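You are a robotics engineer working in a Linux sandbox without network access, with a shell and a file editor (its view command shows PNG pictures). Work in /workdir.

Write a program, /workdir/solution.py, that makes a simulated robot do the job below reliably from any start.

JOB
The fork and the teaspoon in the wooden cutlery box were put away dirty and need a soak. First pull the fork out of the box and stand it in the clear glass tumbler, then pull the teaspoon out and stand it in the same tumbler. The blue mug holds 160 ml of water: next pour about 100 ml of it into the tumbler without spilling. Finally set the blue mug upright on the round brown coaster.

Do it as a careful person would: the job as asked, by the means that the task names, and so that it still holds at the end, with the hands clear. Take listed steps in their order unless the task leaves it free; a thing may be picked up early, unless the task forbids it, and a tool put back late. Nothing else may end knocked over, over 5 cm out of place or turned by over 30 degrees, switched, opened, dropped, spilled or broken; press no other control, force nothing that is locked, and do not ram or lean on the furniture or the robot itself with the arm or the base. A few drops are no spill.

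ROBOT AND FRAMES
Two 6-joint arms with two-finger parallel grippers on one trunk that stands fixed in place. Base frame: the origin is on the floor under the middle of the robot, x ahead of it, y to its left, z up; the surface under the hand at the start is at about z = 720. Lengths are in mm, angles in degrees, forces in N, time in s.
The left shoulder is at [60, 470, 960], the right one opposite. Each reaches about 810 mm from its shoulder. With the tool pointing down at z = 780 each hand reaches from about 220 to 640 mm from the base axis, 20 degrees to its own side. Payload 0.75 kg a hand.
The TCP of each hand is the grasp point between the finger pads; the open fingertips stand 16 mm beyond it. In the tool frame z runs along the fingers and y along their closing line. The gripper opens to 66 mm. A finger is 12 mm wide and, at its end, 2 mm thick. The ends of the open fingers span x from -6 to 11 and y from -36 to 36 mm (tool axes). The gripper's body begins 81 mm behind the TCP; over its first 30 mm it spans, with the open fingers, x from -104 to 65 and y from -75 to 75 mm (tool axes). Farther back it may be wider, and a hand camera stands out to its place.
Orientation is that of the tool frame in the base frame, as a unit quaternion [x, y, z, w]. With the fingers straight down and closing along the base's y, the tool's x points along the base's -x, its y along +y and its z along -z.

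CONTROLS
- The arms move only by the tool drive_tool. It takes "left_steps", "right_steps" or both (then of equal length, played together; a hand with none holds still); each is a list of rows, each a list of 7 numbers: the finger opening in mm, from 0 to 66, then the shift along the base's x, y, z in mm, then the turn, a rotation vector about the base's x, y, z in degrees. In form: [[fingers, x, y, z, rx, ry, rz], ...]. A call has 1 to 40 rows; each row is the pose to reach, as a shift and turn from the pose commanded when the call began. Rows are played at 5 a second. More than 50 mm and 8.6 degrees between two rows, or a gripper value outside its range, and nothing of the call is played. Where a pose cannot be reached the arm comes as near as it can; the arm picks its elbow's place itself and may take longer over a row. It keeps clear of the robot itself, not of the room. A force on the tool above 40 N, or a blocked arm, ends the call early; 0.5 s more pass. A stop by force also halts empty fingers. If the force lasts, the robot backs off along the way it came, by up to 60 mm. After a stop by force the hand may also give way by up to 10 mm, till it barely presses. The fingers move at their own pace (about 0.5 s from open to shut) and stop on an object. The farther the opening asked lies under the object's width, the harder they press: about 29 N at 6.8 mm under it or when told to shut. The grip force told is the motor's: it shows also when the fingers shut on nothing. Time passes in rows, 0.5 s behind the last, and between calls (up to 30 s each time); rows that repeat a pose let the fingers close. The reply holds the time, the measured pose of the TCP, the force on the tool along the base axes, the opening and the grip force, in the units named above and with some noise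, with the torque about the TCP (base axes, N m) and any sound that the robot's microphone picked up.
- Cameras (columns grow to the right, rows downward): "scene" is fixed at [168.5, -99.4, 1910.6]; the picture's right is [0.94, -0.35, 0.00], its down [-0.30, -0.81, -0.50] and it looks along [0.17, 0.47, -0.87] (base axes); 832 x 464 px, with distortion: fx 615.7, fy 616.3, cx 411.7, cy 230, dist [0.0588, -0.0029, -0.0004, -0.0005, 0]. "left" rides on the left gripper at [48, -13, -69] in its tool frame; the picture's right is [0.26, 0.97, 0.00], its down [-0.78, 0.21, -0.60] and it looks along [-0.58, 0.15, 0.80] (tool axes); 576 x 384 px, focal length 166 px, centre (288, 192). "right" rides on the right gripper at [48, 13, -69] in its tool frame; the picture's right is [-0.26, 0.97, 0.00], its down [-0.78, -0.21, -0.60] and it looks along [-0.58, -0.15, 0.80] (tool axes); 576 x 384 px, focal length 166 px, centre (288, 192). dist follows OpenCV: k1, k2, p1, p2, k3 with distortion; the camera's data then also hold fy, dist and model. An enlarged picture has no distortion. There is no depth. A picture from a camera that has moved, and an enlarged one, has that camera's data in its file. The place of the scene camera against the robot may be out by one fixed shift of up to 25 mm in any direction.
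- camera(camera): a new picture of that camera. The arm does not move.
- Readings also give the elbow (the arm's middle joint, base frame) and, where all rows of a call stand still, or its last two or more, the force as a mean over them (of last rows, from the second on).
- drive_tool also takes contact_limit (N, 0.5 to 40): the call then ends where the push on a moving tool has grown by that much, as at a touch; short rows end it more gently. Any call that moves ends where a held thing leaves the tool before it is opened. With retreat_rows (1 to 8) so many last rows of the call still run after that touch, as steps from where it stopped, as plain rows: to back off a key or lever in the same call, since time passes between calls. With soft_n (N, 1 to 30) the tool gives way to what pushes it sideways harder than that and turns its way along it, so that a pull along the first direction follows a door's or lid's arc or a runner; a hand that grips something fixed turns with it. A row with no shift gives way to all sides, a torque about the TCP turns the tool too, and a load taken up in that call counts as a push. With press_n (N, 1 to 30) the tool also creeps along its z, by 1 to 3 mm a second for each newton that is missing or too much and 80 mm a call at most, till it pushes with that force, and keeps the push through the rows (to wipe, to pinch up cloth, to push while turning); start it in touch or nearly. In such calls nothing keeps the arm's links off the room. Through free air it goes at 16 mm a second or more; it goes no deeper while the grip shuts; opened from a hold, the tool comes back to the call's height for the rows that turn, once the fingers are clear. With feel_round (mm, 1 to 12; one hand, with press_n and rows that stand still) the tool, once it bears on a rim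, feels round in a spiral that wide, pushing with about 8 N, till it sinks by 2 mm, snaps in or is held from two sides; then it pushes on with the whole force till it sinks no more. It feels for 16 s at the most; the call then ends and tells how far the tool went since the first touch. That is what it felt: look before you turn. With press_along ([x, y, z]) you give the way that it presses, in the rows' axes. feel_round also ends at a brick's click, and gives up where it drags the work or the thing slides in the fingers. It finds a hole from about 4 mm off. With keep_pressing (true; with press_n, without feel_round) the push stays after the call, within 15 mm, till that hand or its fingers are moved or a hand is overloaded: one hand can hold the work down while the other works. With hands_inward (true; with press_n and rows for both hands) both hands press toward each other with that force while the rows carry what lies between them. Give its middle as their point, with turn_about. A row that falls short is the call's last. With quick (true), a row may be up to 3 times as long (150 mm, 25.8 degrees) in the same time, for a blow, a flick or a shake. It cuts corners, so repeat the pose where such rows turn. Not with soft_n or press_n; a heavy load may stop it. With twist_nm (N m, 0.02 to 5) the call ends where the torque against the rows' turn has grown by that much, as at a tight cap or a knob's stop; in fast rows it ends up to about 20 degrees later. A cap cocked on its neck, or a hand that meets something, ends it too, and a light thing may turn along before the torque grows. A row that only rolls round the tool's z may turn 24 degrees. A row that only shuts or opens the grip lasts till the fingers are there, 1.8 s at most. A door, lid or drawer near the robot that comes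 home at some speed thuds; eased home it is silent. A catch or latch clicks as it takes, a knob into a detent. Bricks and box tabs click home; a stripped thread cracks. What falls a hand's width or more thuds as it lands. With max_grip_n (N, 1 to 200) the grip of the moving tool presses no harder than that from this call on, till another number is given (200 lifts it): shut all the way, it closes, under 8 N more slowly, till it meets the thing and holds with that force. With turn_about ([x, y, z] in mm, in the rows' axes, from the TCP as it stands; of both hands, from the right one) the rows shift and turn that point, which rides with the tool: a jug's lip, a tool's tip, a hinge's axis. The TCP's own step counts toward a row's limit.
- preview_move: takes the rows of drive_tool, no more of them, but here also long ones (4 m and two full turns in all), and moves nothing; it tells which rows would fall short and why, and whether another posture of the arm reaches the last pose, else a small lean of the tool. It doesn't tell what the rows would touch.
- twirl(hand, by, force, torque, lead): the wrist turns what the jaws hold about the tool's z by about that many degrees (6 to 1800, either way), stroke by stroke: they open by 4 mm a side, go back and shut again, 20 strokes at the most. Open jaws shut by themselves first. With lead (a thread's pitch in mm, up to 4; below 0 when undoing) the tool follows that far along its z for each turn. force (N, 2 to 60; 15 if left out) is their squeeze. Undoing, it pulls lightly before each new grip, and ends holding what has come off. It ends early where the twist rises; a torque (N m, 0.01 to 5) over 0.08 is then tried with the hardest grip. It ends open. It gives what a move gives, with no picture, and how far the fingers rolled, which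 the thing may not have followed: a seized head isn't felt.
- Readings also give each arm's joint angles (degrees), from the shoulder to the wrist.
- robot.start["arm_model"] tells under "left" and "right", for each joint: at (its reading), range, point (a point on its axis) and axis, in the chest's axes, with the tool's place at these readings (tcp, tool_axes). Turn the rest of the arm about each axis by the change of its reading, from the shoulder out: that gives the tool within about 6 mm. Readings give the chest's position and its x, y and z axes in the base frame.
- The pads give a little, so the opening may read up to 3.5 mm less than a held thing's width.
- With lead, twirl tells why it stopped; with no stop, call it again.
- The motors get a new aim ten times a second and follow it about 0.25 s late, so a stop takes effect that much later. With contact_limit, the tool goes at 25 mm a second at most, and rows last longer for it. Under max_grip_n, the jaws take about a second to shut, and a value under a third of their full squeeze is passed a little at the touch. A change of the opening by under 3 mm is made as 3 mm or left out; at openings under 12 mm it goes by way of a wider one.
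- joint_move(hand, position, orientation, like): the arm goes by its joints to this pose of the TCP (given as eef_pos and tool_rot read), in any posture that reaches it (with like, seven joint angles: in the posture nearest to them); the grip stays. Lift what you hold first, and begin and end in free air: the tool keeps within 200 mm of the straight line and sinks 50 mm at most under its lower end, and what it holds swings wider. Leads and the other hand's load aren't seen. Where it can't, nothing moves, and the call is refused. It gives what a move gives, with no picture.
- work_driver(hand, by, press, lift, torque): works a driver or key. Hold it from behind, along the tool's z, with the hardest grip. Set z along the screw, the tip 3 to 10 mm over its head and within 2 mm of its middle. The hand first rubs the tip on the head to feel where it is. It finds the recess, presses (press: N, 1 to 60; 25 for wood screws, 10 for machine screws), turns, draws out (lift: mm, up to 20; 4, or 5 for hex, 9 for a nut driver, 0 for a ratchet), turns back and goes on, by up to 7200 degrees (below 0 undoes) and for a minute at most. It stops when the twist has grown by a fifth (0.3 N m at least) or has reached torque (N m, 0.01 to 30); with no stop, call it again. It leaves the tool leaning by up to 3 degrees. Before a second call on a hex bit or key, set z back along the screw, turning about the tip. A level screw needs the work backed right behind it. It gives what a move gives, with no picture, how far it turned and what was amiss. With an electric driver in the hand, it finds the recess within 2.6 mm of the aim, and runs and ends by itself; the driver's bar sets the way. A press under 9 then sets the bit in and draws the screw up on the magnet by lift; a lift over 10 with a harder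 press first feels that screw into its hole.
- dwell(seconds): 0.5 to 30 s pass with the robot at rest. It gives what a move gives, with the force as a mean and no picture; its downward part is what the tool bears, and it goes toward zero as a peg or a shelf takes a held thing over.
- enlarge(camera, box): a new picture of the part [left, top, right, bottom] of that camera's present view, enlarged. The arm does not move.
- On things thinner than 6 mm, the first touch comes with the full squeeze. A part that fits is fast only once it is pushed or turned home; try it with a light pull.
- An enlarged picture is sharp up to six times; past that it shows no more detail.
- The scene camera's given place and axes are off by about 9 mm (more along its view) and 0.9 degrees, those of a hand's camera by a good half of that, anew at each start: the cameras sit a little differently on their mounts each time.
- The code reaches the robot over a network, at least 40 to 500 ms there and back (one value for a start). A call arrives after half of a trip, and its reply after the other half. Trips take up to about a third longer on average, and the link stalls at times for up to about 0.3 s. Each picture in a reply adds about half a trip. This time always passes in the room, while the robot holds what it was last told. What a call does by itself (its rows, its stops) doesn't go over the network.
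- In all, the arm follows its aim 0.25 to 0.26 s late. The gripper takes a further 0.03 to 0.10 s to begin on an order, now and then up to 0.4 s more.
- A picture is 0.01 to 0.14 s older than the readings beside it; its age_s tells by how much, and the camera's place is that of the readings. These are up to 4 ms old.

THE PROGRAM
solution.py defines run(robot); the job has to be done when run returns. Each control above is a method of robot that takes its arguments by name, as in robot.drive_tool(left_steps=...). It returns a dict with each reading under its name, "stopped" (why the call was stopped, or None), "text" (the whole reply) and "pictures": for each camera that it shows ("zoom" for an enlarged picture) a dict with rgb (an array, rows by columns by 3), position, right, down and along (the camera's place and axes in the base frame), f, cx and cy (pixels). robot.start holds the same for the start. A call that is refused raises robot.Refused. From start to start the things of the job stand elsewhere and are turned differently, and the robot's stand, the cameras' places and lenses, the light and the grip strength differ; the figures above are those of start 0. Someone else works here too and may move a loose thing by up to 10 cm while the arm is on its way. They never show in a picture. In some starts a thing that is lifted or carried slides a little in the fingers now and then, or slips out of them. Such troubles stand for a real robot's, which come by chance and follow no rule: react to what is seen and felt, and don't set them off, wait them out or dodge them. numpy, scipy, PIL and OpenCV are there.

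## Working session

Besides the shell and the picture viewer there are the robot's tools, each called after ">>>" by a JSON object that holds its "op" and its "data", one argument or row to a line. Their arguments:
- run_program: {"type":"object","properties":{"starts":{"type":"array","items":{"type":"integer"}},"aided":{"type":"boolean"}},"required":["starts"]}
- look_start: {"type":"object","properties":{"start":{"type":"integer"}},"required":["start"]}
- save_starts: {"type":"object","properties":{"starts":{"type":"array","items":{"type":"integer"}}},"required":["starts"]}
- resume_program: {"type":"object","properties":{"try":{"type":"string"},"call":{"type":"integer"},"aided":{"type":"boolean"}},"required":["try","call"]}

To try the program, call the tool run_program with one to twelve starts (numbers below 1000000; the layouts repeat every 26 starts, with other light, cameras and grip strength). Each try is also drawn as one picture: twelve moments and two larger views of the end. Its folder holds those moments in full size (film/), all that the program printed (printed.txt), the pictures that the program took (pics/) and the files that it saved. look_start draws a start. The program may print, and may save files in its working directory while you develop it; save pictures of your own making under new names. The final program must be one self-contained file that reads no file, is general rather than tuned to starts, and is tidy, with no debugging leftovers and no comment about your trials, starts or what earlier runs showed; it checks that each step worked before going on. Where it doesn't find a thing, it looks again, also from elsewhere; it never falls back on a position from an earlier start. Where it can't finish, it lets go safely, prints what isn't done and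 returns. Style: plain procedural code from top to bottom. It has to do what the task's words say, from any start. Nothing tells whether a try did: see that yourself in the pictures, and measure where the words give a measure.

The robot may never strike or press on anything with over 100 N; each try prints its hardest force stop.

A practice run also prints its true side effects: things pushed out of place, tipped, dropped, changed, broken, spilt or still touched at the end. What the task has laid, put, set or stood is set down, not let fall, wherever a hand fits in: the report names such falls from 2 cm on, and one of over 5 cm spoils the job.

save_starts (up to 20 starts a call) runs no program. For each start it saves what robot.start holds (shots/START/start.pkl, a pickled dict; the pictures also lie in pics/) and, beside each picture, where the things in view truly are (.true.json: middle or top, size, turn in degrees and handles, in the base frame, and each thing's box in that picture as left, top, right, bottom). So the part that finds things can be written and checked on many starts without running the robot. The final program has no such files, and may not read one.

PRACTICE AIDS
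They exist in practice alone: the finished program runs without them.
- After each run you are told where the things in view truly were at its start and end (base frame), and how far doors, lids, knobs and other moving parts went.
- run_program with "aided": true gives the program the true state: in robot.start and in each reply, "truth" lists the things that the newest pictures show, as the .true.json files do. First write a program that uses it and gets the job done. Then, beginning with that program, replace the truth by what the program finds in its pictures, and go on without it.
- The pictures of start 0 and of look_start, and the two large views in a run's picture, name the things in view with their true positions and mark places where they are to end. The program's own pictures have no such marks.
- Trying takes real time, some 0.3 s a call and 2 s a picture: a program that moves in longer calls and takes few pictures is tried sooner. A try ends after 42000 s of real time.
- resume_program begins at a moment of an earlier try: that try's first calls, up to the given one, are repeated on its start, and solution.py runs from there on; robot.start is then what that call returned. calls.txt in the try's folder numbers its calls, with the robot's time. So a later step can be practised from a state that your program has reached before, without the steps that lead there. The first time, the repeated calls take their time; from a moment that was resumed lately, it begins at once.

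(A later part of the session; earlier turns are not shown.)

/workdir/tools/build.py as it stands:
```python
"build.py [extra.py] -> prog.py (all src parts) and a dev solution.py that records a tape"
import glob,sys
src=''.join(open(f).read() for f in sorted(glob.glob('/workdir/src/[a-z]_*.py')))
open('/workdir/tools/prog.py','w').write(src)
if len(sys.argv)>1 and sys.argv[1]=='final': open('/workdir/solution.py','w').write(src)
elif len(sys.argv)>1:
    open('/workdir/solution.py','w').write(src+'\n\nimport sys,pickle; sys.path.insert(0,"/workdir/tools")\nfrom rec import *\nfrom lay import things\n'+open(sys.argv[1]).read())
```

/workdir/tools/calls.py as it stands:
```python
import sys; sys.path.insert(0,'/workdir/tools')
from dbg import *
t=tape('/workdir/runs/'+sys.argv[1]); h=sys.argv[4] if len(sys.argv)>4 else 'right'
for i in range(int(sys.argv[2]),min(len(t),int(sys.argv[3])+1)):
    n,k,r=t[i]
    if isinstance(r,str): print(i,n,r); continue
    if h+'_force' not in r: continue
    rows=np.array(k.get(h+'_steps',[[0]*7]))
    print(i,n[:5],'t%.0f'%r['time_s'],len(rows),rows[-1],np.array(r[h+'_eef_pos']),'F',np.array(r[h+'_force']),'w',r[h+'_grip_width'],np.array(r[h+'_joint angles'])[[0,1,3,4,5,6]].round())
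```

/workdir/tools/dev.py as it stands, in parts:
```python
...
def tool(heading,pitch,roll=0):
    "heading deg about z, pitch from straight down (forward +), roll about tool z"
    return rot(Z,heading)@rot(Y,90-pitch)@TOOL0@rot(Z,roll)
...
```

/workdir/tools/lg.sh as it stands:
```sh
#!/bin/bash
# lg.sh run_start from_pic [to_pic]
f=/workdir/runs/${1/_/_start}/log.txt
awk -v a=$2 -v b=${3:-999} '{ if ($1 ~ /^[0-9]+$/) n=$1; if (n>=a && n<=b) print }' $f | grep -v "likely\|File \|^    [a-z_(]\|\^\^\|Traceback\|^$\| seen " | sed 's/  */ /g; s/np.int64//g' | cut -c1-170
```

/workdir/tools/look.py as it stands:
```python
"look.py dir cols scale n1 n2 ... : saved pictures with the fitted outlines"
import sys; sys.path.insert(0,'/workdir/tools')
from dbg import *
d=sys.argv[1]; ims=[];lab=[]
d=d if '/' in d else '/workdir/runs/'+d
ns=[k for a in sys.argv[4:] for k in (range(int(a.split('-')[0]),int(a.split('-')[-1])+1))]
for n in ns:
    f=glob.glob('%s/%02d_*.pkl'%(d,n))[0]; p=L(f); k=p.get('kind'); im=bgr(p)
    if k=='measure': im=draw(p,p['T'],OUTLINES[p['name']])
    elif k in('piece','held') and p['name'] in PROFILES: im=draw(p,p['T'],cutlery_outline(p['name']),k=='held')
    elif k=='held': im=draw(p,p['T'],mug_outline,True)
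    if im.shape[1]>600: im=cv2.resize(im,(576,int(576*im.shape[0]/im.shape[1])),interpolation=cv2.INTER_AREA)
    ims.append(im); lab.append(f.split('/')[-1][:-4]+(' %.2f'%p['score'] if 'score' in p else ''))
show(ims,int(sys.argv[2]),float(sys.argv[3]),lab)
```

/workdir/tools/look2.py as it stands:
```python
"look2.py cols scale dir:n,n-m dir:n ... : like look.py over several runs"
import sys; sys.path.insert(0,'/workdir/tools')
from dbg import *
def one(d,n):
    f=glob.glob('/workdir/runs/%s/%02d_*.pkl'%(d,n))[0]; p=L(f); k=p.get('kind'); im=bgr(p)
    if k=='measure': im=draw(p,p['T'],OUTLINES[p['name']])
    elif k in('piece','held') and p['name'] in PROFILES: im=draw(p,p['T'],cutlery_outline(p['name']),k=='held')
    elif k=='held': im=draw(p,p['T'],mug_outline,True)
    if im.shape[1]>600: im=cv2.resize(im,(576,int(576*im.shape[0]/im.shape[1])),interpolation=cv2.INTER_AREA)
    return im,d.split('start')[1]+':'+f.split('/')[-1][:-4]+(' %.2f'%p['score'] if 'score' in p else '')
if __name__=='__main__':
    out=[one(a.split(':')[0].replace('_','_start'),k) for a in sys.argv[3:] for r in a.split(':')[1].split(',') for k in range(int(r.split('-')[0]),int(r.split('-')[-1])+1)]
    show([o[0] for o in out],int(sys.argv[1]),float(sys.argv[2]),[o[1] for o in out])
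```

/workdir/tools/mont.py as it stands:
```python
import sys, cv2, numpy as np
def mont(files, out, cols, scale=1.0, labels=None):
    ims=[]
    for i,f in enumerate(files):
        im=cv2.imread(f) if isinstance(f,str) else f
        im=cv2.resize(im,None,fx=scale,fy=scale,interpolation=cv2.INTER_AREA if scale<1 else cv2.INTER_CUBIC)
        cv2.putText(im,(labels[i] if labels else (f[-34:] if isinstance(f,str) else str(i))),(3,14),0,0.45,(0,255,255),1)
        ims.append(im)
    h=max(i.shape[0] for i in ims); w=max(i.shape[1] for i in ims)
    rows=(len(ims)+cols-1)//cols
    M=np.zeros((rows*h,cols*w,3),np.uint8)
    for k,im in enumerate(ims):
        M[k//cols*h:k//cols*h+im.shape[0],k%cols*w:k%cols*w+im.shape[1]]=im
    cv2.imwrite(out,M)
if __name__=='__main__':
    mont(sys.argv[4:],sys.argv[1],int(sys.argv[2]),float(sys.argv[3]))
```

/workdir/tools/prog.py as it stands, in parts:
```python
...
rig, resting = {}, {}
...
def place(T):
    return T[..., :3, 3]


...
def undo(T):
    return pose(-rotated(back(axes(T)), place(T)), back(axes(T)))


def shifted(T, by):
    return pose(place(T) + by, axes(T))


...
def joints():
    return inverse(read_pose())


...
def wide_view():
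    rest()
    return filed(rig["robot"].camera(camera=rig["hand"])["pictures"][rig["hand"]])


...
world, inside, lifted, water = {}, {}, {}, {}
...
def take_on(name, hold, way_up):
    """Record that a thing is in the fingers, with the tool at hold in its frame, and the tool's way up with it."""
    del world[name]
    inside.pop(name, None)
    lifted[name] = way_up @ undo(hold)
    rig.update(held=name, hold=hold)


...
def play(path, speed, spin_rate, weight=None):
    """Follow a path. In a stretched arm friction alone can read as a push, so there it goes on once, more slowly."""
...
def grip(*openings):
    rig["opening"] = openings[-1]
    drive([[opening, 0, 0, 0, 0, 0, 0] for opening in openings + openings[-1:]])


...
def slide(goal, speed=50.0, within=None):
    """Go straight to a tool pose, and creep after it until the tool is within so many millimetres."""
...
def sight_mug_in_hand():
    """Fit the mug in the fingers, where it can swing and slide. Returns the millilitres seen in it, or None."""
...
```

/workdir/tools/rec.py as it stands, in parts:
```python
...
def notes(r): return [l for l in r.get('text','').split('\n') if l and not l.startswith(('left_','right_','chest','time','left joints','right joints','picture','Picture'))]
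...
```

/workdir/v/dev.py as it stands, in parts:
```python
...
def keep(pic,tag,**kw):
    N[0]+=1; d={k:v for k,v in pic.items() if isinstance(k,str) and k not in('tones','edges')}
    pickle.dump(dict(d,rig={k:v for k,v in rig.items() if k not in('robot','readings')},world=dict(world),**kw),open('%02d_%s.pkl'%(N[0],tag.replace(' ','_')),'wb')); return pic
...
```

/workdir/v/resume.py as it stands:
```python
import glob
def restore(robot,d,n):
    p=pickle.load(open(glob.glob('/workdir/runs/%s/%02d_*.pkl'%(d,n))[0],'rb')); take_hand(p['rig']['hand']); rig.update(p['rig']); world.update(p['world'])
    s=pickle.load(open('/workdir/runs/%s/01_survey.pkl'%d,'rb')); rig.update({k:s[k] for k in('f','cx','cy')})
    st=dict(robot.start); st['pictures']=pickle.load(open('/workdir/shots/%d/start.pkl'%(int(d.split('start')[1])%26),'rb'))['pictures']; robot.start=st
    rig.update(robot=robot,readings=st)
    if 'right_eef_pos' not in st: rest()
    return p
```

```bash
cd /workdir && python3 tools/calls.py 035_start79 240 247 | cut -c1-220; sed -n '240,250p' runs/035_start79/calls.txt | cut -c1-250
```

```text
240 drive t466 10 [ 0.  -0.8  0.8  5.6  0.1  0.4 -0. ] [ 418.1 -243.5  800.6] F [-11.3  -6.8  -1.1] w 7.0 [ 34.  40.  83.  -3.  76. -16.]
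241 drive t469 12 [ 0.   3.6  3.9 55.4  1.5 -2.9  0.9] [ 418.4 -242.7  838.4] F [  0.9  -0.5 -13.4] w 7.0 [ 34.  36.  82.  -3.  80. -16.]
242 dwell t470 1 [0 0 0 0 0 0 0] [ 418.4 -242.7  838.4] F [  1.5  -0.5 -13.9] w 7.0 [ 34.  36.  82.  -3.  80. -16.]
244 drive t474 40 [   0.    79.6   79.2  124.     4.8    9.9 -150.4] [ 411.6 -239.6  880.2] F [-5.9 -3.7 -2. ] w 0.0 [32. 30. 84.  4. 82.  8.]
245 drive t475 2 [30.  0.  0.  0.  0.  0.  0.] [ 411.6 -239.6  880.2] F [-5.8 -3.9 -1.9] w 29.9 [32. 30. 84.  4. 82.  8.]
246 drive t478 11 [30.  15.   9.4 69.   1.3 -1.   0.3] [ 426.7 -228.9  945.5] F [-10.3  -6.1  -5.7] w 29.9 [32. 28. 73.  4. 94.  8.]
247 drive t479 2 [44.  0.  0.  0.  0.  0.  0.] [ 426.7 -228.9  945.5] F [-9.3 -5.1 -4.6] w 43.9 [32. 28. 73.  4. 94.  8.]
240 465.8 s drive_tool
241 468.9 s drive_tool
242 470.1 s dwell
243 470.2 s enlarge
244 473.8 s drive_tool
245 475.1 s drive_tool
246 477.9 s drive_tool
247 479.2 s drive_tool
248 482.9 s drive_tool
249 484.0 s dwell
250 484.2 s enlarge
```

```bash
cd /workdir && python3 tools/look2.py 3 0.9 035_81:56,57,58 035_79:67,68,70; cat v/exp7.py | head -40; cat v/t20.py
```

```text
def side_cam(p,at):
    saved=dict(rig); take_hand('left'); d=at-p
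    T=pose(p,facing(bearing(d),55,0)); follow(np.linspace(joints(),joints_for(shifted(T,30*Z)),8),170,30); follow(joints_for(T)[None],100,30)
    pic=wide_view(); u,v=project(pic,at); r=rig['readings']; rig.update(saved); rig['readings']=r
    return [int(u-54),int(v-36),int(u+54),int(v+36)]
def _run(robot):
    restore(robot,'024_start3',50)
    box=side_cam(np.array([110,50,960.]),place(world['tumbler'])+[12,-5,95])
    pic,T,sc=sight_mug_in_hand(); rig['hold']=undo(T)
    heading=240
    def tip(first,last,rate):
        P=pour_poses(rig["hold"], heading, np.linspace(first, last, 12)[1:])
        play(joints_for(P @ rig["hold"]), 100, rate)
    def shot(tag):
        p=rig['robot'].enlarge(camera='left',box=box)['pictures']['zoom']; p['rgb']=p['rgb'][::-1,::-1]; keep(p,tag); say(N[0],tag,rig['readings']['time_s'],np.degrees(np.arccos((tool() @ undo(rig["hold"]))[2, 2])))
    slide(shifted(pour_poses(rig["hold"], heading, 0)@rig['hold'],15*Z))
    tip(0,44,14); shot('44'); t=44
    for n in (52,55,58,61,70):
        tip(t,n,10); t=n; shot('%d'%n); rest(0.5); shot('%db'%n); rest(1); shot('%dc'%n)
    rest(2); shot('end'); tip(t,0,14); shot('up'); sight_mug_in_hand()
import sys,re; sys.path.insert(0,'tools')
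from dbg import *
def at(d,n):
    p=L(glob.glob('runs/%s/%02d_*.pkl'%(d,n))[0]); T=forward(p['joints'])[0]; h=rig['hand']
    rig['readings']={h+'_eef_pos':place(T),h+'_tool_rot':Rotation.from_matrix(axes(T)).as_quat()}
    return p
if __name__=='__main__':
    at('029_start0',52); print(joints())
    p=at('029_start0',53); print(joints())
    path,c=plan_pour(); print(HEADINGS[c],joints_for(path))
    ways,m=ways_to(path[0]); print(m.round()); w=ways[m.argmax()]; print(np.c_[joints_for(w),rate(w[:,None],0,load_balls(),enough=45)].round())
    at('029_start5',25); world['fork']=L(glob.glob('runs/029_start5/25_*')[0])['T']
    for k,v in world.items(): print(k,place(v),bearing(v[:,0]).round())
    holds,slant=mug_holds(); t=rate(taking_paths(holds),44,arm_ignores=['mug'],laden=True); print(np.sort(t)[-8:])
    top=np.argsort(-t)[:8]; print(pour_merits(holds[top])[0].max(1),setting_merits(holds[top])[0].max(1),slant[top])
```

View /workdir/v/a.png

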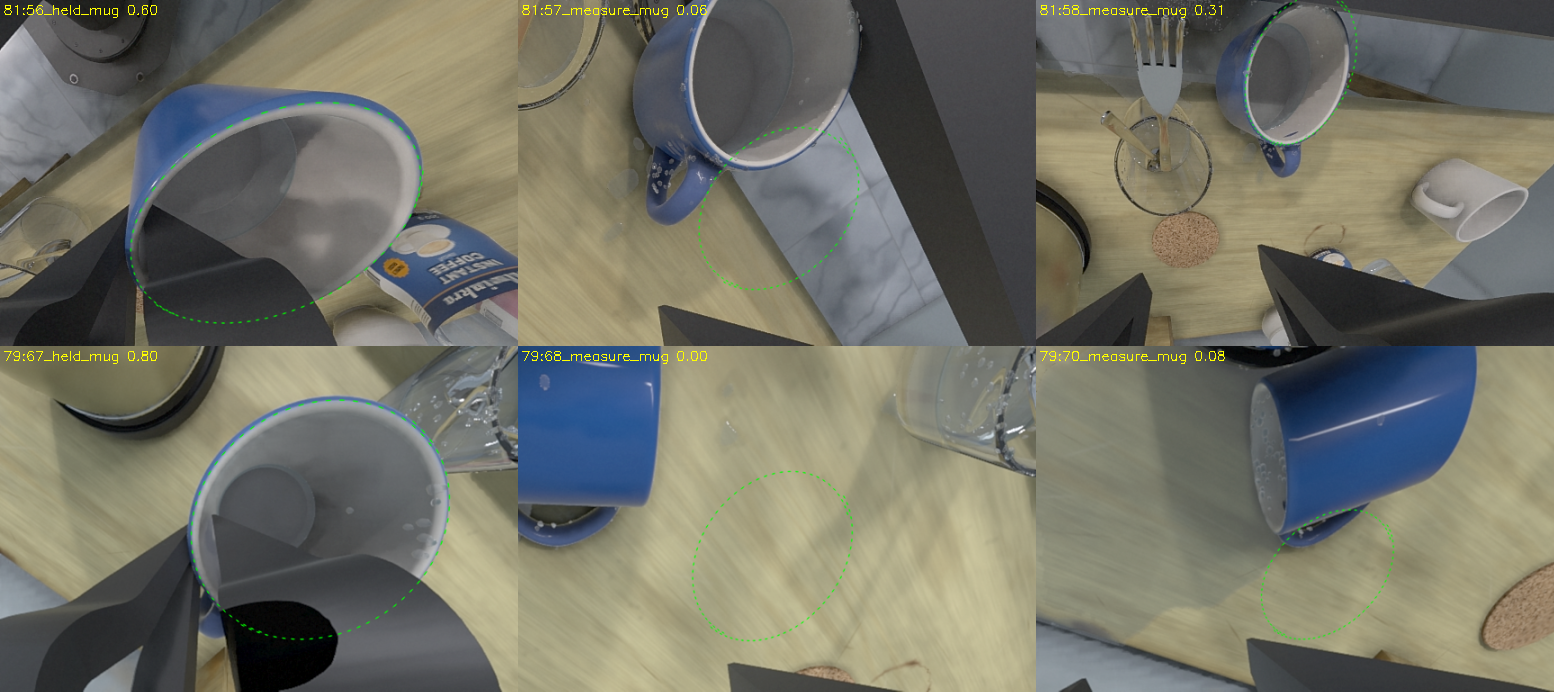

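```bash
cd /workdir && grep -rn "def restore" -A12 v tools | head -30; cat tools/dbg.py | head -40; grep -h "seen tumbler" -B3 runs/035_*/log.txt | grep -A1 "plan pour" | grep seen | awk '{print $6}' | tr '\n' ' '; echo; grep -h "seen coaster" runs/035_*/log.txt | awk '{print $6}' | tr '\n' ' '
```

```text
v/resume.py:2:def restore(robot,d,n):
v/resume.py-3-    p=pickle.load(open(glob.glob('/workdir/runs/%s/%02d_*.pkl'%(d,n))[0],'rb')); take_hand(p['rig']['hand']); rig.update(p['rig']); world.update(p['world'])
v/resume.py-4-    s=pickle.load(open('/workdir/runs/%s/01_survey.pkl'%d,'rb')); rig.update({k:s[k] for k in('f','cx','cy')})
v/resume.py-5-    st=dict(robot.start); st['pictures']=pickle.load(open('/workdir/shots/%d/start.pkl'%(int(d.split('start')[1])%26),'rb'))['pictures']; robot.start=st
v/resume.py-6-    rig.update(robot=robot,readings=st)
v/resume.py-7-    if 'right_eef_pos' not in st: rest()
v/resume.py-8-    return p
import sys,pickle,glob
sys.path.insert(0,'/workdir/tools')
from prog import *
import prog
from mont import mont
from rec import tape,Play
from lay import layout
np.set_printoptions(precision=1,suppress=True,linewidth=200)
def L(f):
    pic=pickle.load(open(f,'rb'))
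    if 'balance' not in pic:
        fs=sorted(glob.glob(f.rsplit('/',1)[0]+'/*_survey.pkl')); c=np.roll(pickle.load(open(fs[-1],'rb'))['rgb'],110,1)[-25:,:220].mean((0,1))/[1,1.04,1.08] if fs else np.ones(3); pic['balance']=c.mean()/c
    if 'rig' in pic: rig.update(pic['rig'])
    if 'world' in pic: world.clear(); world.update(pic['world'])
    if len(rig.get('doubt',[]))==13: d=np.eye(19); d[6:,6:]=rig['doubt']; rig['doubt']=d
    return pic
def bgr(pic,gamma=0.7): return (255*(pic['rgb'][:,:,::-1]/255.)**gamma).astype(np.uint8).copy()
def draw(pic,T,outline,in_hand=False,im=None,col=(0,255,0),k=1):
    if im is None:
        im=bgr(pic); im=cv2.resize(im,None,fx=k,fy=k,interpolation=cv2.INTER_CUBIC)
    if callable(outline): outline=outline(place(undo(T)@eye(pic,rig['errors'],in_hand)))
    for a,b in (project(pic,placed(T,outline),in_hand)+.5)*k-.5:
        m=(a+b)/2; a=m+(a-m)*0.35; b=m+(b-m)*.35
        if np.abs(m).max()<5000: cv2.line(im,tuple((a*16).astype(int)),tuple((b*16).astype(int)),col,1,cv2.LINE_AA,4)
    return im
def show(ims,cols=3,scale=1,labels=None): mont(ims,'/workdir/v/a.png',cols,scale,labels)
0.525 0.15 0.525 0.425 0.475 0.375 0.625 0.35 0.375 0.0 0.525 0.45 
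0.05 0.5 0.425 0.425 0.325 0.45 0.15 0.3 0.3 0.475 
```

```bash
cd /workdir && cat > v/exp20.py <<'E'
exec(open('/workdir/v/dev.py').read())
import glob,os
exec(open('/workdir/v/resume.py').read())
CFG=eval(open('/workdir/v/cfg.txt').read())
def _run(robot):
    restore(robot,CFG['dir'],CFG['pic'])
    rig['opening']=44
    if CFG['deeper']: slide(shifted(tool(),-CFG['deeper']*Z),30,1.0)
    grip(34,26,20,15,0)
    take_on("mug", undo(world["mug"]) @ tool(), shifted(tool(), np.outer([0, 50], Z)))
    T0=tool()
    sight_mug_in_hand()
    try:
        play(joints()[None], 10, 4, weight=1.0)
        slide(shifted(T0,35*Z),25)
        sight_mug_in_hand()
        slide(shifted(T0,CFG['up']*Z),CFG['speed'])
        sight_mug_in_hand()
    except Trouble as e:
        print(e, 'tool rose',place(tool())-place(T0), notes(rig['readings']))
        grip(50); keep(wide_view(),'after')
E
echo "dict(dir='035_start81',pic=54,deeper=0,up=130,speed=50)" > v/cfg.txt; python3 tools/build.py v/exp20.py
```

```text
(no output)
```

>>> {"op": "resume_program", "data": {
  "try": "035_start81",
  "call": 193
}}

```text
start 81: the program ran to its end; ended at 389 s after 11 calls; force stops 0; side effects: mug tipped; spilled 55 ml or g; mug is still touched; something was spilt; picture: runs/036_start81/film.png
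truly, at the start (base frame, mm): fork middle [623.0, -145.0, 804.0], turned 89.0 degrees; tumbler middle [276.0, -129.0, 766.0], turned 14.0 degrees; teaspoon middle [670.0, -159.0, 784.0], turned -92.0 degrees; mug middle [352.0, 88.0, 767.0], turned -93.0 degrees; coaster middle [416.0, -98.0, 723.0], turned -16.0 degrees; kettle lid middle [390.0, -317.0, 935.0], turned to -0.0 degrees (shut 0.0, open 82.0); kettle middle [366.0, -329.0, 835.0], turned -151.0 degrees; lid middle [481.0, 153.0, 873.0], turned -81.0 degrees; kettle switch middle [300.0, -366.0, 757.0], turned to -0.0 degrees (shut 0.0, open 14.0); kettle base middle [392.0, -314.0, 730.0], turned -91.0 degrees; lid middle [513.0, 293.0, 930.0], turned -91.0 degrees; coffee jar middle [481.0, 153.0, 801.0], turned -81.0 degrees; mug middle [333.0, 268.0, 767.0], turned -91.0 degrees; water bottle middle [513.0, 293.0, 826.0], turned -91.0 degrees; cutlery box middle [645.0, -169.0, 767.0], turned -91.0 degrees
truly, at the end (base frame, mm): fork middle [245.0, -129.0, 809.0], turned -177.0 degrees; tumbler middle [275.0, -131.0, 766.0], turned 15.0 degrees; teaspoon middle [263.0, -147.0, 791.0], turned 31.0 degrees; mug middle [243.0, -54.0, 780.0], turned -9.0 degrees; coaster middle [416.0, -98.0, 723.0], turned -16.0 degrees; lid middle [481.0, 153.0, 873.0], turned -81.0 degrees; coffee jar middle [481.0, 153.0, 801.0], turned -81.0 degrees; kettle lid middle [390.0, -317.0, 935.0], turned to -0.0 degrees (shut 0.0, open 82.0); lid middle [513.0, 293.0, 930.0], turned -91.0 degrees; mug middle [333.0, 268.0, 767.0], turned -91.0 degrees; kettle middle [366.0, -329.0, 835.0], turned -151.0 degrees; kettle base middle [392.0, -314.0, 730.0], turned -91.0 degrees; kettle switch middle [300.0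, -366.0, 757.0], turned to -0.0 degrees (shut 0.0, open 14.0); sugar bowl lid middle [626.0, 111.0, 796.0], turned -71.0 degrees; water bottle middle [513.0, 293.0, 826.0], turned -91.0 degrees; sugar bowl middle [626.0, 111.0, 752.0], turned -71.0 degrees
truly, parts that move: kettle lid turns from 0 (shut) to 82 (open) degrees: -0 at the start, -0 to -0 on the way, -0 at the end; kettle switch turns from 0 (shut) to 14 (open) degrees: -0 at the start, -0 to -0 on the way, -0 at the end
a move ended early: stopped in row 11 (right hand): the held thing left the tool; the commanded pose is now the measured one tool rose [  0.9   5.8 146.2] ['heard: thud', 'stopped in row 11 (right hand): the held thing left the tool; the commanded pose is now the measured one']
```

```bash
cd /workdir; cat > v/t40.py <<'E'
import glob,re
n=0
for f in sorted(glob.glob('runs/03[2-5]_*/log.txt')):
    out=[]
    for l in open(f):
        if ' grasp mug' in l: out.append('|'+re.search(r'slant (\S+)',l).group(1)+':'); n+=1
        m=re.search(r'held mug (\S+) .* moved \[\s*(\S+)\s+(\S+)\s+(\S+?)\s*\]',l)
        if m and float(m.group(4))<-3.5 and float(m.group(1))>0.45: out.append('%.0f'%float(m.group(4)))
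        if ' poured ' in l and 'snap' not in l: out.append('P')
        if 'retry' in l: out.append('OUT' if 'left the tool' in l or 'not in the fingers' in l else 'r')
    print(f[5:-8],' '.join(out))
print(n)
E
python3 v/t40.py
```

```text
032_start27 |0: |36: OUT |20: P r r
032_start30 |0: P
032_start37 |0: P
032_start50 |0: |10: P |36:
033_start32 |0: P
033_start33 |10: P
033_start35 |0: P
033_start36 |0: -18 OUT |0: -20 -6 P -7
033_start38 |10: P
033_start41 |0: P
033_start42 |0: P
033_start43 |10: -10 P -6
033_start44 |0: P
033_start57 |0: |10: r P
034_start45 |0: P P
034_start46 |0: -14 P
034_start47 |0: P P
034_start48 |0: -5 P
034_start52 |0: P P P -5 P
034_start53 |0: |20: P
034_start54 |0: P
034_start55 |0: |0: P
034_start60 |0: -7 P P P r |20: P
034_start66 |0: -31 r |0: |0: P
034_start76 |0: r r r |0: P |36:
034_start77 |0: -4 P P P
035_start102 |0: |0: -9 P |28: -18 r |28:
035_start103 |0: P -19
035_start71 |10: P
035_start73 |0: P
035_start78 |10: P
035_start79 |0: |0: P |20: OUT r r r r
035_start80 |0: P -6
035_start81 |0: |0: OUT r r r r
035_start83 |0: |10: P
035_start84 |0: P
035_start86 |10: P
035_start92 |0: |0: P
59
```

```bash
cd /workdir && echo "dict(dir='035_start81',pic=54,deeper=20,up=130,speed=50)" > v/cfg.txt; cat runs/036_start81/log.txt
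```

```text
  1 c3 t376 held mug 0.73 [ 0.3 37.2 74. ] moved [2.3 0.8 0. ] [ 0.4 -0.6 -1.2] 
  2 c3 t376 water 49.5 0.097 tilt 0.7 ml 162 w 4.2
  2 c7 t383 held mug 0.54 [ 1.1 34.1 75.3] moved [-0.7 -3.1 -1.2] [-2.7  0.1  0.5] 
  3 c7 t383 water 49.25 0.085 tilt 1.0 ml 161 w 4.2
   [c8 t=386] stopped in row 11 (right hand): the held thing left the tool; the commanded pose is now the measured one
     c8 follow STOP err [-0.   1.4  0.7 -0.3  0.6  0.1] lever [  0. 548. 352.   2.  57.  -1.] F [2. 7. 1.] q [68. 29. 72. -2. 74. 85.] w 0.0 26.3
cpu 1
```

>>> {"op": "resume_program", "data": {
  "try": "035_start81",
  "call": 193
}}

```text
start 81: the program ran to its end; ended at 394 s after 12 calls; force stops 0; side effects: mug is still touched; picture: runs/037_start81/film.png
truly, at the start (base frame, mm): fork middle [623.0, -145.0, 804.0], turned 89.0 degrees; tumbler middle [276.0, -129.0, 766.0], turned 14.0 degrees; teaspoon middle [670.0, -159.0, 784.0], turned -92.0 degrees; mug middle [352.0, 88.0, 767.0], turned -93.0 degrees; coaster middle [416.0, -98.0, 723.0], turned -16.0 degrees; kettle lid middle [390.0, -317.0, 935.0], turned to -0.0 degrees (shut 0.0, open 82.0); kettle middle [366.0, -329.0, 835.0], turned -151.0 degrees; lid middle [481.0, 153.0, 873.0], turned -81.0 degrees; kettle switch middle [300.0, -366.0, 757.0], turned to -0.0 degrees (shut 0.0, open 14.0); kettle base middle [392.0, -314.0, 730.0], turned -91.0 degrees; lid middle [513.0, 293.0, 930.0], turned -91.0 degrees; coffee jar middle [481.0, 153.0, 801.0], turned -81.0 degrees; mug middle [333.0, 268.0, 767.0], turned -91.0 degrees; water bottle middle [513.0, 293.0, 826.0], turned -91.0 degrees; cutlery box middle [645.0, -169.0, 767.0], turned -91.0 degrees
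truly, at the end (base frame, mm): fork middle [246.0, -123.0, 809.0], turned 178.0 degrees; tumbler middle [276.0, -129.0, 766.0], turned 14.0 degrees; teaspoon middle [263.0, -146.0, 791.0], turned 34.0 degrees; mug middle [290.0, 8.0, 895.0], turned -18.0 degrees; coaster middle [416.0, -98.0, 723.0], turned -16.0 degrees; lid middle [481.0, 153.0, 873.0], turned -81.0 degrees; coffee jar middle [481.0, 153.0, 801.0], turned -81.0 degrees; kettle lid middle [390.0, -317.0, 935.0], turned to -0.0 degrees (shut 0.0, open 82.0); kettle middle [366.0, -329.0, 835.0], turned -151.0 degrees; mug middle [333.0, 268.0, 767.0], turned -91.0 degrees; lid middle [513.0, 293.0, 930.0], turned -91.0 degrees; kettle base middle [392.0, -314.0, 730.0], turned -91.0 degrees; kettle switch middle [300.0, -366.0, 757.0], turned to -0.0 degrees (shut 0.0, open 14.0); sugar bowl lid middle [626.0, 111.0, 796.0], turned -71.0 degrees; water bottle middle [513.0, 293.0, 826.0], turned -91.0 degrees; sugar bowl middle [626.0, 111.0, 752.0], turned -71.0 degrees
truly, parts that move: kettle lid turns from 0 (shut) to 82 (open) degrees: -0 at the start, -0 to -0 on the way, -0 at the end; kettle switch turns from 0 (shut) to 14 (open) degrees: -0 at the start, -0 to -0 on the way, -0 at the end
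```

```bash
cd /workdir && cat runs/037_start81/log.txt; python3 tools/calls.py 037_start81 1 12; python3 tools/look2.py 3 0.9 037_81:1-3
```

```text
  1 c2 t379 slid [ 0.4 -0.9  0.2]
  1 c5 t382 held mug 0.73 [ 3.3 38.9 52. ] moved [-0.6  0.2  0.2] [1.5 0.5 0.1] 
  2 c5 t382 water 50.0 0.082 tilt 1.6 ml 163 w 3.9
  2 c9 t389 held mug 0.57 [ 2.9 37.  53.2] moved [ 0.4 -1.9 -1.1] [-1.9 -0.  -0.3] 
  3 c9 t389 water 50.5 0.093 tilt 1.3 ml 165 w 3.9
  3 c12 t393 held mug 0.62 [ 1.2 38.2 52.8] moved [1.7 1.2 0.3] [ 0.6 -0.8 -0.7] 
  4 c12 t393 water 49.25 0.100 tilt 0.2 ml 161 w 3.9
cpu 1
1 drive t375 8 [ 44.   -0.1  -0.4 -21.   -0.1   0.   -0. ] [259.1   1.5 795.4] F [2.3 2.5 5.8] w 44.1 [68. 40. 82. -2. 53. 85.]
2 drive t379 15 [ 44.   -3.1  -9.5 -19.9  -2.8   1.    0.2] [256.3  -7.4 775.8] F [1.8 5.1 4.9] w 44.1 [68. 42. 82. -2. 54. 85.]
3 drive t381 6 [0. 0. 0. 0. 0. 0. 0.] [255.9  -8.4 774.3] F [-1.4 -2.7  5.1] w 3.9 [68. 42. 82. -2. 54. 85.]
4 dwell t382 1 [0 0 0 0 0 0 0] [255.9  -8.4 774.3] F [-0.6 -2.4  4.7] w 3.9 [68. 42. 82. -2. 54. 85.]
6 drive t385 10 [ 0.   3.   7.5  7.8  1.7 -0.7  0. ] [256.3  -7.9 774.6] F [ -3.7 -10.8   3.3] w 3.9 [68. 42. 82. -2. 54. 85.]
7 drive t388 11 [ 0.   4.2  9.6 64.6  3.3 -1.3 -0.1] [258.5  -1.8 812.8] F [  3.    7.3 -13.8] w 3.9 [68. 38. 81. -2. 57. 85.]
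8 dwell t389 1 [0 0 0 0 0 0 0] [258.6  -1.3 813.5] F [  3.4   6.8 -14.6] w 3.9 [68. 38. 81. -2. 57. 85.]
10 drive t393 14 [  0.   -3.8 -12.2  91.9  -1.4   0.4  -0.3] [256.1  -7.6 903.9] F [  0.   -0.9 -16.3] w 3.9 [68. 31. 74. -2. 72. 84.]
11 dwell t394 1 [0 0 0 0 0 0 0] [256.1  -7.5 903.9] F [ -0.1  -1.2 -14.7] w 3.9 [68. 31. 74. -2. 72. 84.]
```

View /workdir/v/a.png

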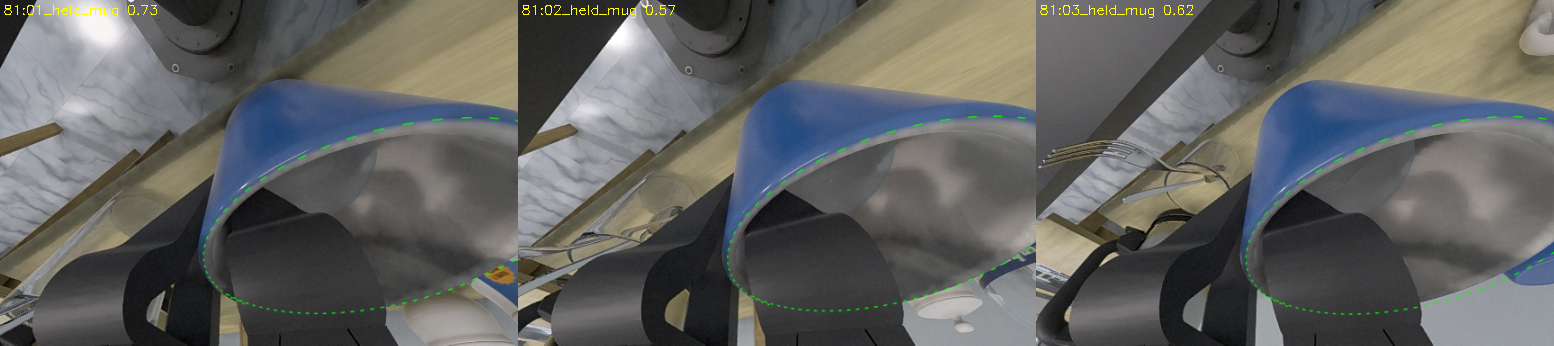

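```bash
cd /workdir && echo "dict(dir='035_start81',pic=54,deeper=1.5,up=130,speed=50)" > v/cfg.txt
```

```text
(no output)
```

>>> {"op": "resume_program", "data": {
  "try": "035_start81",
  "call": 193
}}

```text
start 81: the program ran to its end; ended at 392 s after 14 calls; force stops 0; side effects: mug is still touched; picture: runs/038_start81/film.png
truly, at the start (base frame, mm): fork middle [623.0, -145.0, 804.0], turned 89.0 degrees; tumbler middle [276.0, -129.0, 766.0], turned 14.0 degrees; teaspoon middle [670.0, -159.0, 784.0], turned -92.0 degrees; mug middle [352.0, 88.0, 767.0], turned -93.0 degrees; coaster middle [416.0, -98.0, 723.0], turned -16.0 degrees; kettle lid middle [390.0, -317.0, 935.0], turned to -0.0 degrees (shut 0.0, open 82.0); kettle middle [366.0, -329.0, 835.0], turned -151.0 degrees; lid middle [481.0, 153.0, 873.0], turned -81.0 degrees; kettle switch middle [300.0, -366.0, 757.0], turned to -0.0 degrees (shut 0.0, open 14.0); kettle base middle [392.0, -314.0, 730.0], turned -91.0 degrees; lid middle [513.0, 293.0, 930.0], turned -91.0 degrees; coffee jar middle [481.0, 153.0, 801.0], turned -81.0 degrees; mug middle [333.0, 268.0, 767.0], turned -91.0 degrees; water bottle middle [513.0, 293.0, 826.0], turned -91.0 degrees; cutlery box middle [645.0, -169.0, 767.0], turned -91.0 degrees
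truly, at the end (base frame, mm): fork middle [246.0, -123.0, 809.0], turned 178.0 degrees; tumbler middle [276.0, -129.0, 766.0], turned 14.0 degrees; teaspoon middle [263.0, -146.0, 791.0], turned 34.0 degrees; mug middle [293.0, 14.0, 904.0], turned -18.0 degrees; coaster middle [416.0, -98.0, 723.0], turned -16.0 degrees; lid middle [481.0, 153.0, 873.0], turned -81.0 degrees; coffee jar middle [481.0, 153.0, 801.0], turned -81.0 degrees; kettle lid middle [390.0, -317.0, 935.0], turned to -0.0 degrees (shut 0.0, open 82.0); mug middle [333.0, 268.0, 767.0], turned -91.0 degrees; lid middle [513.0, 293.0, 930.0], turned -91.0 degrees; kettle middle [366.0, -329.0, 835.0], turned -151.0 degrees; kettle base middle [392.0, -314.0, 730.0], turned -91.0 degrees; kettle switch middle [300.0, -366.0, 757.0], turned to -0.0 degrees (shut 0.0, open 14.0); sugar bowl lid middle [626.0, 111.0, 796.0], turned -71.0 degrees; water bottle middle [513.0, 293.0, 826.0], turned -91.0 degrees; sugar bowl middle [626.0, 111.0, 752.0], turned -71.0 degrees
truly, parts that move: kettle lid turns from 0 (shut) to 82 (open) degrees: -0 at the start, -0 to -0 on the way, -0 at the end; kettle switch turns from 0 (shut) to 14 (open) degrees: -0 at the start, -0 to -0 on the way, -0 at the end
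```

```bash
cd /workdir; cat runs/038_start81/log.txt; bash tools/lg.sh 035_103 44 60 | grep -v TRUTH | tail -22; cat v/t6.py
```

```text
  1 c4 t377 slid [1.2 1.4 1.8]
  1 c7 t380 held mug 0.65 [ 2.2 36.  74.1] moved [1.7 1.6 0.3] [-0.2 -0.3 -0.9] 
  2 c7 t380 water 49.25 0.092 tilt 0.4 ml 161 w 3.6
  2 c11 t387 held mug 0.53 [ 1.7 34.6 74.6] moved [ 0.6 -1.4 -0.5] [-1.5 -0.4 -0.1] 
  3 c11 t387 water 49.0 0.088 tilt 1.2 ml 160 w 3.6
  3 c14 t392 held mug 0.63 [ 1.  34.8 74.4] moved [0.7 0.2 0.2] [ 0.1 -0.4 -0.2] 
  4 c14 t392 water 48.75 0.085 tilt 1.1 ml 159 w 3.6
cpu 1
 50 c165 t302 held mug 0.49 [ 1.5 -34.4 80.4] moved [0.1 0.2 0.7] [ 0.1 -0.1 -0.1] 
 51 c165 t302 water 20.75 0.052 tilt 44.0 ml 61 w 3.4
 51 c165 t302 poured 75.34685149229023 {'full': 159.67290505673395, 'poured': 99.16668408655627}
 51 c165 t302 snap poured [ 410.8 -107.3 913.5] w 3.4
 51 c166 t305 plan set the mug down 38.0
 51 c169 t313 measure coaster 0.61 [441.3 -55.4 724.6] moved [-2.6 2.4 1.1] [ 0. -0.3 0. ] 
 52 c169 t313 plan set the mug down 40.0
 52 c172 t318 measure coaster 0.68 [442.4 -56.8 724. ] moved [ 1.2 -1.4 -0.5] [ 0.1 0. -0. ] 
 53 c174 t319 held mug 0.56 [ 5.6 -32.8 99.6] moved [ -4.4 -1. -19.2] [-0.4 2.8 -0. ] 
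 54 c174 t319 water 22.25 0.046 tilt 3.2 ml 59 w 3.4
 54 c175 t322 slid [-1.2 -0.1 -1.5]
 54 c177 t327 snap set [411.8 -74.2 830.4] w 3.4
 54 c183 t336 measure mug 0.76 [450.3 -57.7 730.3] moved [ 0.1 -5.1 4.3] [-0.7 -0.9 0. ] 
 55 c183 t336 water 22.5 0.058 tilt 0.0 ml 60 w 65.5
 55 c183 t336 off 6.204317125385247 0.15432172
 55 c186 t341 measure tumbler 0.60 [ 440.8 -165.6 724.2] moved [ 0.9 1.6 -0.4] [0.1 0. 0. ] 
 56 c191 t349 measure tumbler 0.59 [ 441.8 -164. 723.8] moved [ 1. 1.7 -0.4] [ 0.1 -0.1 0. ] 
 57 c193 t350 piece fork 0.48 [ 408.6 -246.3 876.6] moved [0. 0. 0.] [0. 0. 0.] 
 58 c193 t350 piece fork 0.54 [ 406.9 -238.7 882.7] moved [ 5.4 -5.9 5.9] [5.9 3.8 0.4] 
 59 c193 t350 piece teaspoon 0.37 [ 496. -174.2 847.9] moved [0. 0. 0.] [0. 0. 0.] 
 60 c193 t350 piece teaspoon 0.42 [ 494.9 -173.5 849.3] moved [ 0.1 1.9 -0.6] [-2.2 -1.1 0. ] 
cpu 35
import sys,time; sys.path.insert(0,'tools')
from dbg import *
def setup(s):
    W=layout(s); take_hand('left' if s==0 else 'right'); world.clear(); inside.clear()
    rig['lens']=pickle.load(open('/workdir/runs/024_start%d/01_survey.pkl'%(0 if s==0 else 3),'rb'))['lens']
    if s==24: W['kettle']=(378,-316,0)
    P=lambda n,yaw=0:pose([*W[n][:2],720],spin(Z,yaw))
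    f=P('fork',W['teaspoon'][2]+91); world['box']=world['wall']=f@pose([24,-23,0]); world['table']=world['stand']=pose([0,0,720])
    for n in('tumbler','coaster','kettle'):
        if n in W: world[n]=P(n)
    if 'coffee jar' in W: world['jar']=P('coffee jar')
    world['mug']=P('mug',W['mug'][2])
    for n in PROFILES: world[n]=world['box']@pose(IN_BOX[n]); inside[n]='box'
    world["arms"] = world['table']; world["far end"] = pose([0, max(world[name][1, 3] for name in TOPS if name in world), TABLE])
    if size((place(world["mug"]) - shoulder())[:2]) > LIFTING_REACH:
        spot=free_spot(SIDE); w=dict(rig); take_hand('left'); path,i=plan_carry(spot); hold=mug_holds()[0][i]; m,p=setting_merits(hold[None],spot)
        print('  fetch',place(world['mug']),spot,'pinch',place(path[2])-place(world['mug']),'slant %.0f'%(180-tilt_of(path[2])),joints_for(path[2]).round(),joints_for(p[0,m.argmax(),2]).round(),HEADINGS[m.argmax()])
        rig.update(w); world['mug']=pose(spot,spin(Z,HEADINGS[m.argmax()]))
def cr(path,op,ign,load=None,lign=(),laden=0):
    q=joints_for(path); c=gap(arm_balls(path,op),ign).min()
    if load is not None: c=min(c,gap(carried(path,load),lign).min())
    return '%2.0f/%2.0f'%(min(c,99),np.minimum(q-LOWEST-laden*LADEN,HIGHEST-q).min())
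if __name__=='__main__':
  for s in map(int,sys.argv[1:]) if sys.argv[1:] else range(26):
    if s in(13,23): continue
    setup(s); t=time.time(); out='%2d'%s
    try:
      for n in PROFILES:
        wi,hold=plan_piece(n); out+=' | %s g%s v%.1f'%(n[:4],cr(wi,42,[n]),unhidden(placed(undo(hold), spine(n)[:, :3]), finger_balls(3)).mean()); world.pop(n); inside.pop(n)
        sm,paths=stand_merits(n,hold[None]); j=sm.argmax(); R=STAND_ROLLS[n]
        out+=' s%s lean%4d/%4d'%(cr(paths[0,j],36,[n]),j//len(R)*15,R[j%len(R)])
        world[n]=leaning(n,j//len(R)*15,180*(abs(R[j%len(R)])>90),40,[-29,0,13])
      hold=mug_plans()[0][1]; pm,pp=pour_merits(hold[None]); sm,sp=setting_merits(hold[None],on_coaster()); load=carried(undo(hold),balls_of('mug'))
      out+=' | mug g%s sl%3.0f pour %s hd%4d set %s'%(cr(taking_paths(hold),44,['mug'],laden=1),np.degrees(np.arccos(-hold[2,2]+-1e-9))*np.sign(place(undo(hold))[1])*-SIDE[rig['hand']],cr(pp[0,pm.argmax()],4,['mug'],load,['mug','tumbler'],1),HEADINGS[pm.argmax()],cr(sp[0,sm.argmax(),:3],4,['mug'],load,['mug','coaster','table'],1))
      if setting_merits(hold[None],on_coaster(),.4)[0].max()<16:
        sp=free_spot({'right',nearer_hand('coaster')}); m,_=setting_merits(hold[None],sp,.4); world['mug']=pose(sp,spin(Z,HEADINGS[m.argmax()])); out+=' %s %d'%(sp,HEADINGS[m.argmax()])
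        take_hand(nearer_hand('coaster')); out+=rig['hand']; path,i=plan_carry(on_coaster()); h=mug_holds()[0][i]; out+=' REGRIP slant %.0f take %s set %.0f'%(180-tilt_of(path[2]),cr(path,44,['mug'],laden=1),setting_merits(h[None],on_coaster(),.4)[0].max())
      print(out,joints_for(pp[0,pm.argmax(),-1]).round(),'%.1fs'%(time.time()-t))
    except Trouble as e: print(out,e)
```

```bash
cd /workdir && cat tools/ed.py; cat > v/t41.py <<'E'
import glob,re,collections
for f in sorted(glob.glob('runs/03[45]_*/log.txt')):
    d=collections.OrderedDict()
    for l in open(f):
        m=re.search(r' c(\d+) t\d+ piece (\w+) (\S+)',l)
        if m: d.setdefault((m.group(2),m.group(1)),[]).append(float(m.group(3)))
    print(f[5:-8],*['%s box %s rest %s |'%(n[:4],' '.join('%.2f'%v[0] for k,v in d.items() if k[0]==n and len(v)==1),' '.join('%.2f'%(sum(v)/2) for k,v in d.items() if k[0]==n and len(v)==2)) for n in('fork','teaspoon')])
E
python3 v/t41.py
```

```text
def sub(p,*pairs):
    s=open(p).read()
    for a,b in pairs:
        assert s.count(a)==1,(p,a,s.count(a)); s=s.replace(a,b)
    open(p,'w').write(s)
def cut(p,a,b,new):
    s=open(p).read(); i=s.index(a); j=s.index(b,i) if b else len(s); open(p,'w').write(s[:i]+new+s[j:])
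034_start45 fork box 0.56 rest 0.53 0.54 0.51 | teas box 0.73 rest 0.46 0.37 |
034_start46 fork box 0.67 rest 0.53 0.43 0.42 | teas box 0.64 rest 0.38 0.39 |
034_start47 fork box 0.63 rest 0.60 0.56 0.53 | teas box 0.72 rest 0.43 0.40 |
034_start48 fork box 0.62 rest 0.66 0.56 0.50 | teas box 0.70 rest 0.41 0.39 |
034_start52 fork box 0.62 rest 0.56 0.55 0.43 | teas box 0.79 rest 0.42 0.47 |
034_start53 fork box 0.77 rest 0.52 0.61 0.58 | teas box 0.55 rest 0.38 0.34 |
034_start54 fork box 0.68 rest 0.67 0.66 0.61 | teas box 0.77 rest 0.39 0.33 |
034_start55 fork box 0.62 rest 0.69 0.51 0.53 | teas box 0.69 rest 0.38 0.38 |
034_start60 fork box 0.72 rest 0.57 0.47 0.47 | teas box 0.54 rest 0.39 0.39 |
034_start66 fork box 0.69 rest 0.63 0.61 0.49 | teas box 0.67 rest 0.28 0.33 0.38 |
034_start76 fork box 0.80 rest 0.55 0.56 0.57 | teas box 0.56 rest 0.42 0.33 |
034_start77 fork box 0.62 rest 0.62 0.52 0.48 | teas box 0.75 rest 0.41 0.46 |
035_start102 fork box 0.81 rest 0.53 0.61 0.39 0.50 | teas box 0.56 rest 0.45 0.29 |
035_start103 fork box 0.72 rest 0.61 0.51 0.51 | teas box 0.69 rest 0.40 0.40 |
035_start71 fork box 0.56 rest 0.64 0.58 0.57 | teas box 0.68 rest 0.43 0.36 |
035_start73 fork box 0.72 rest 0.50 0.63 0.57 | teas box 0.73 rest 0.31 0.35 |
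035_start78 fork box 0.54 rest 0.51 0.49 0.46 | teas box 0.67 rest 0.46 0.52 |
035_start79 fork box 0.73 rest 0.59 0.59 | teas box 0.61 rest 0.44 |
035_start80 fork box 0.65 rest 0.63 0.61 0.51 | teas box 0.74 rest 0.42 0.43 |
035_start81 fork box 0.78 rest 0.59 0.47 | teas box 0.62 rest 0.45 |
035_start83 fork box 0.73 rest 0.56 0.62 0.48 | teas box 0.64 rest 0.43 0.39 |
035_start84 fork box 0.62 rest 0.55 0.53 0.48 | teas box 0.72 rest 0.36 0.39 |
035_start86 fork box 0.80 rest 0.53 0.46 0.48 | teas box 0.56 rest 0.42 0.42 |
035_start92 fork box 0.72 rest 0.62 0.60 0.47 | teas box 0.50 rest 0.37 0.32 |
```

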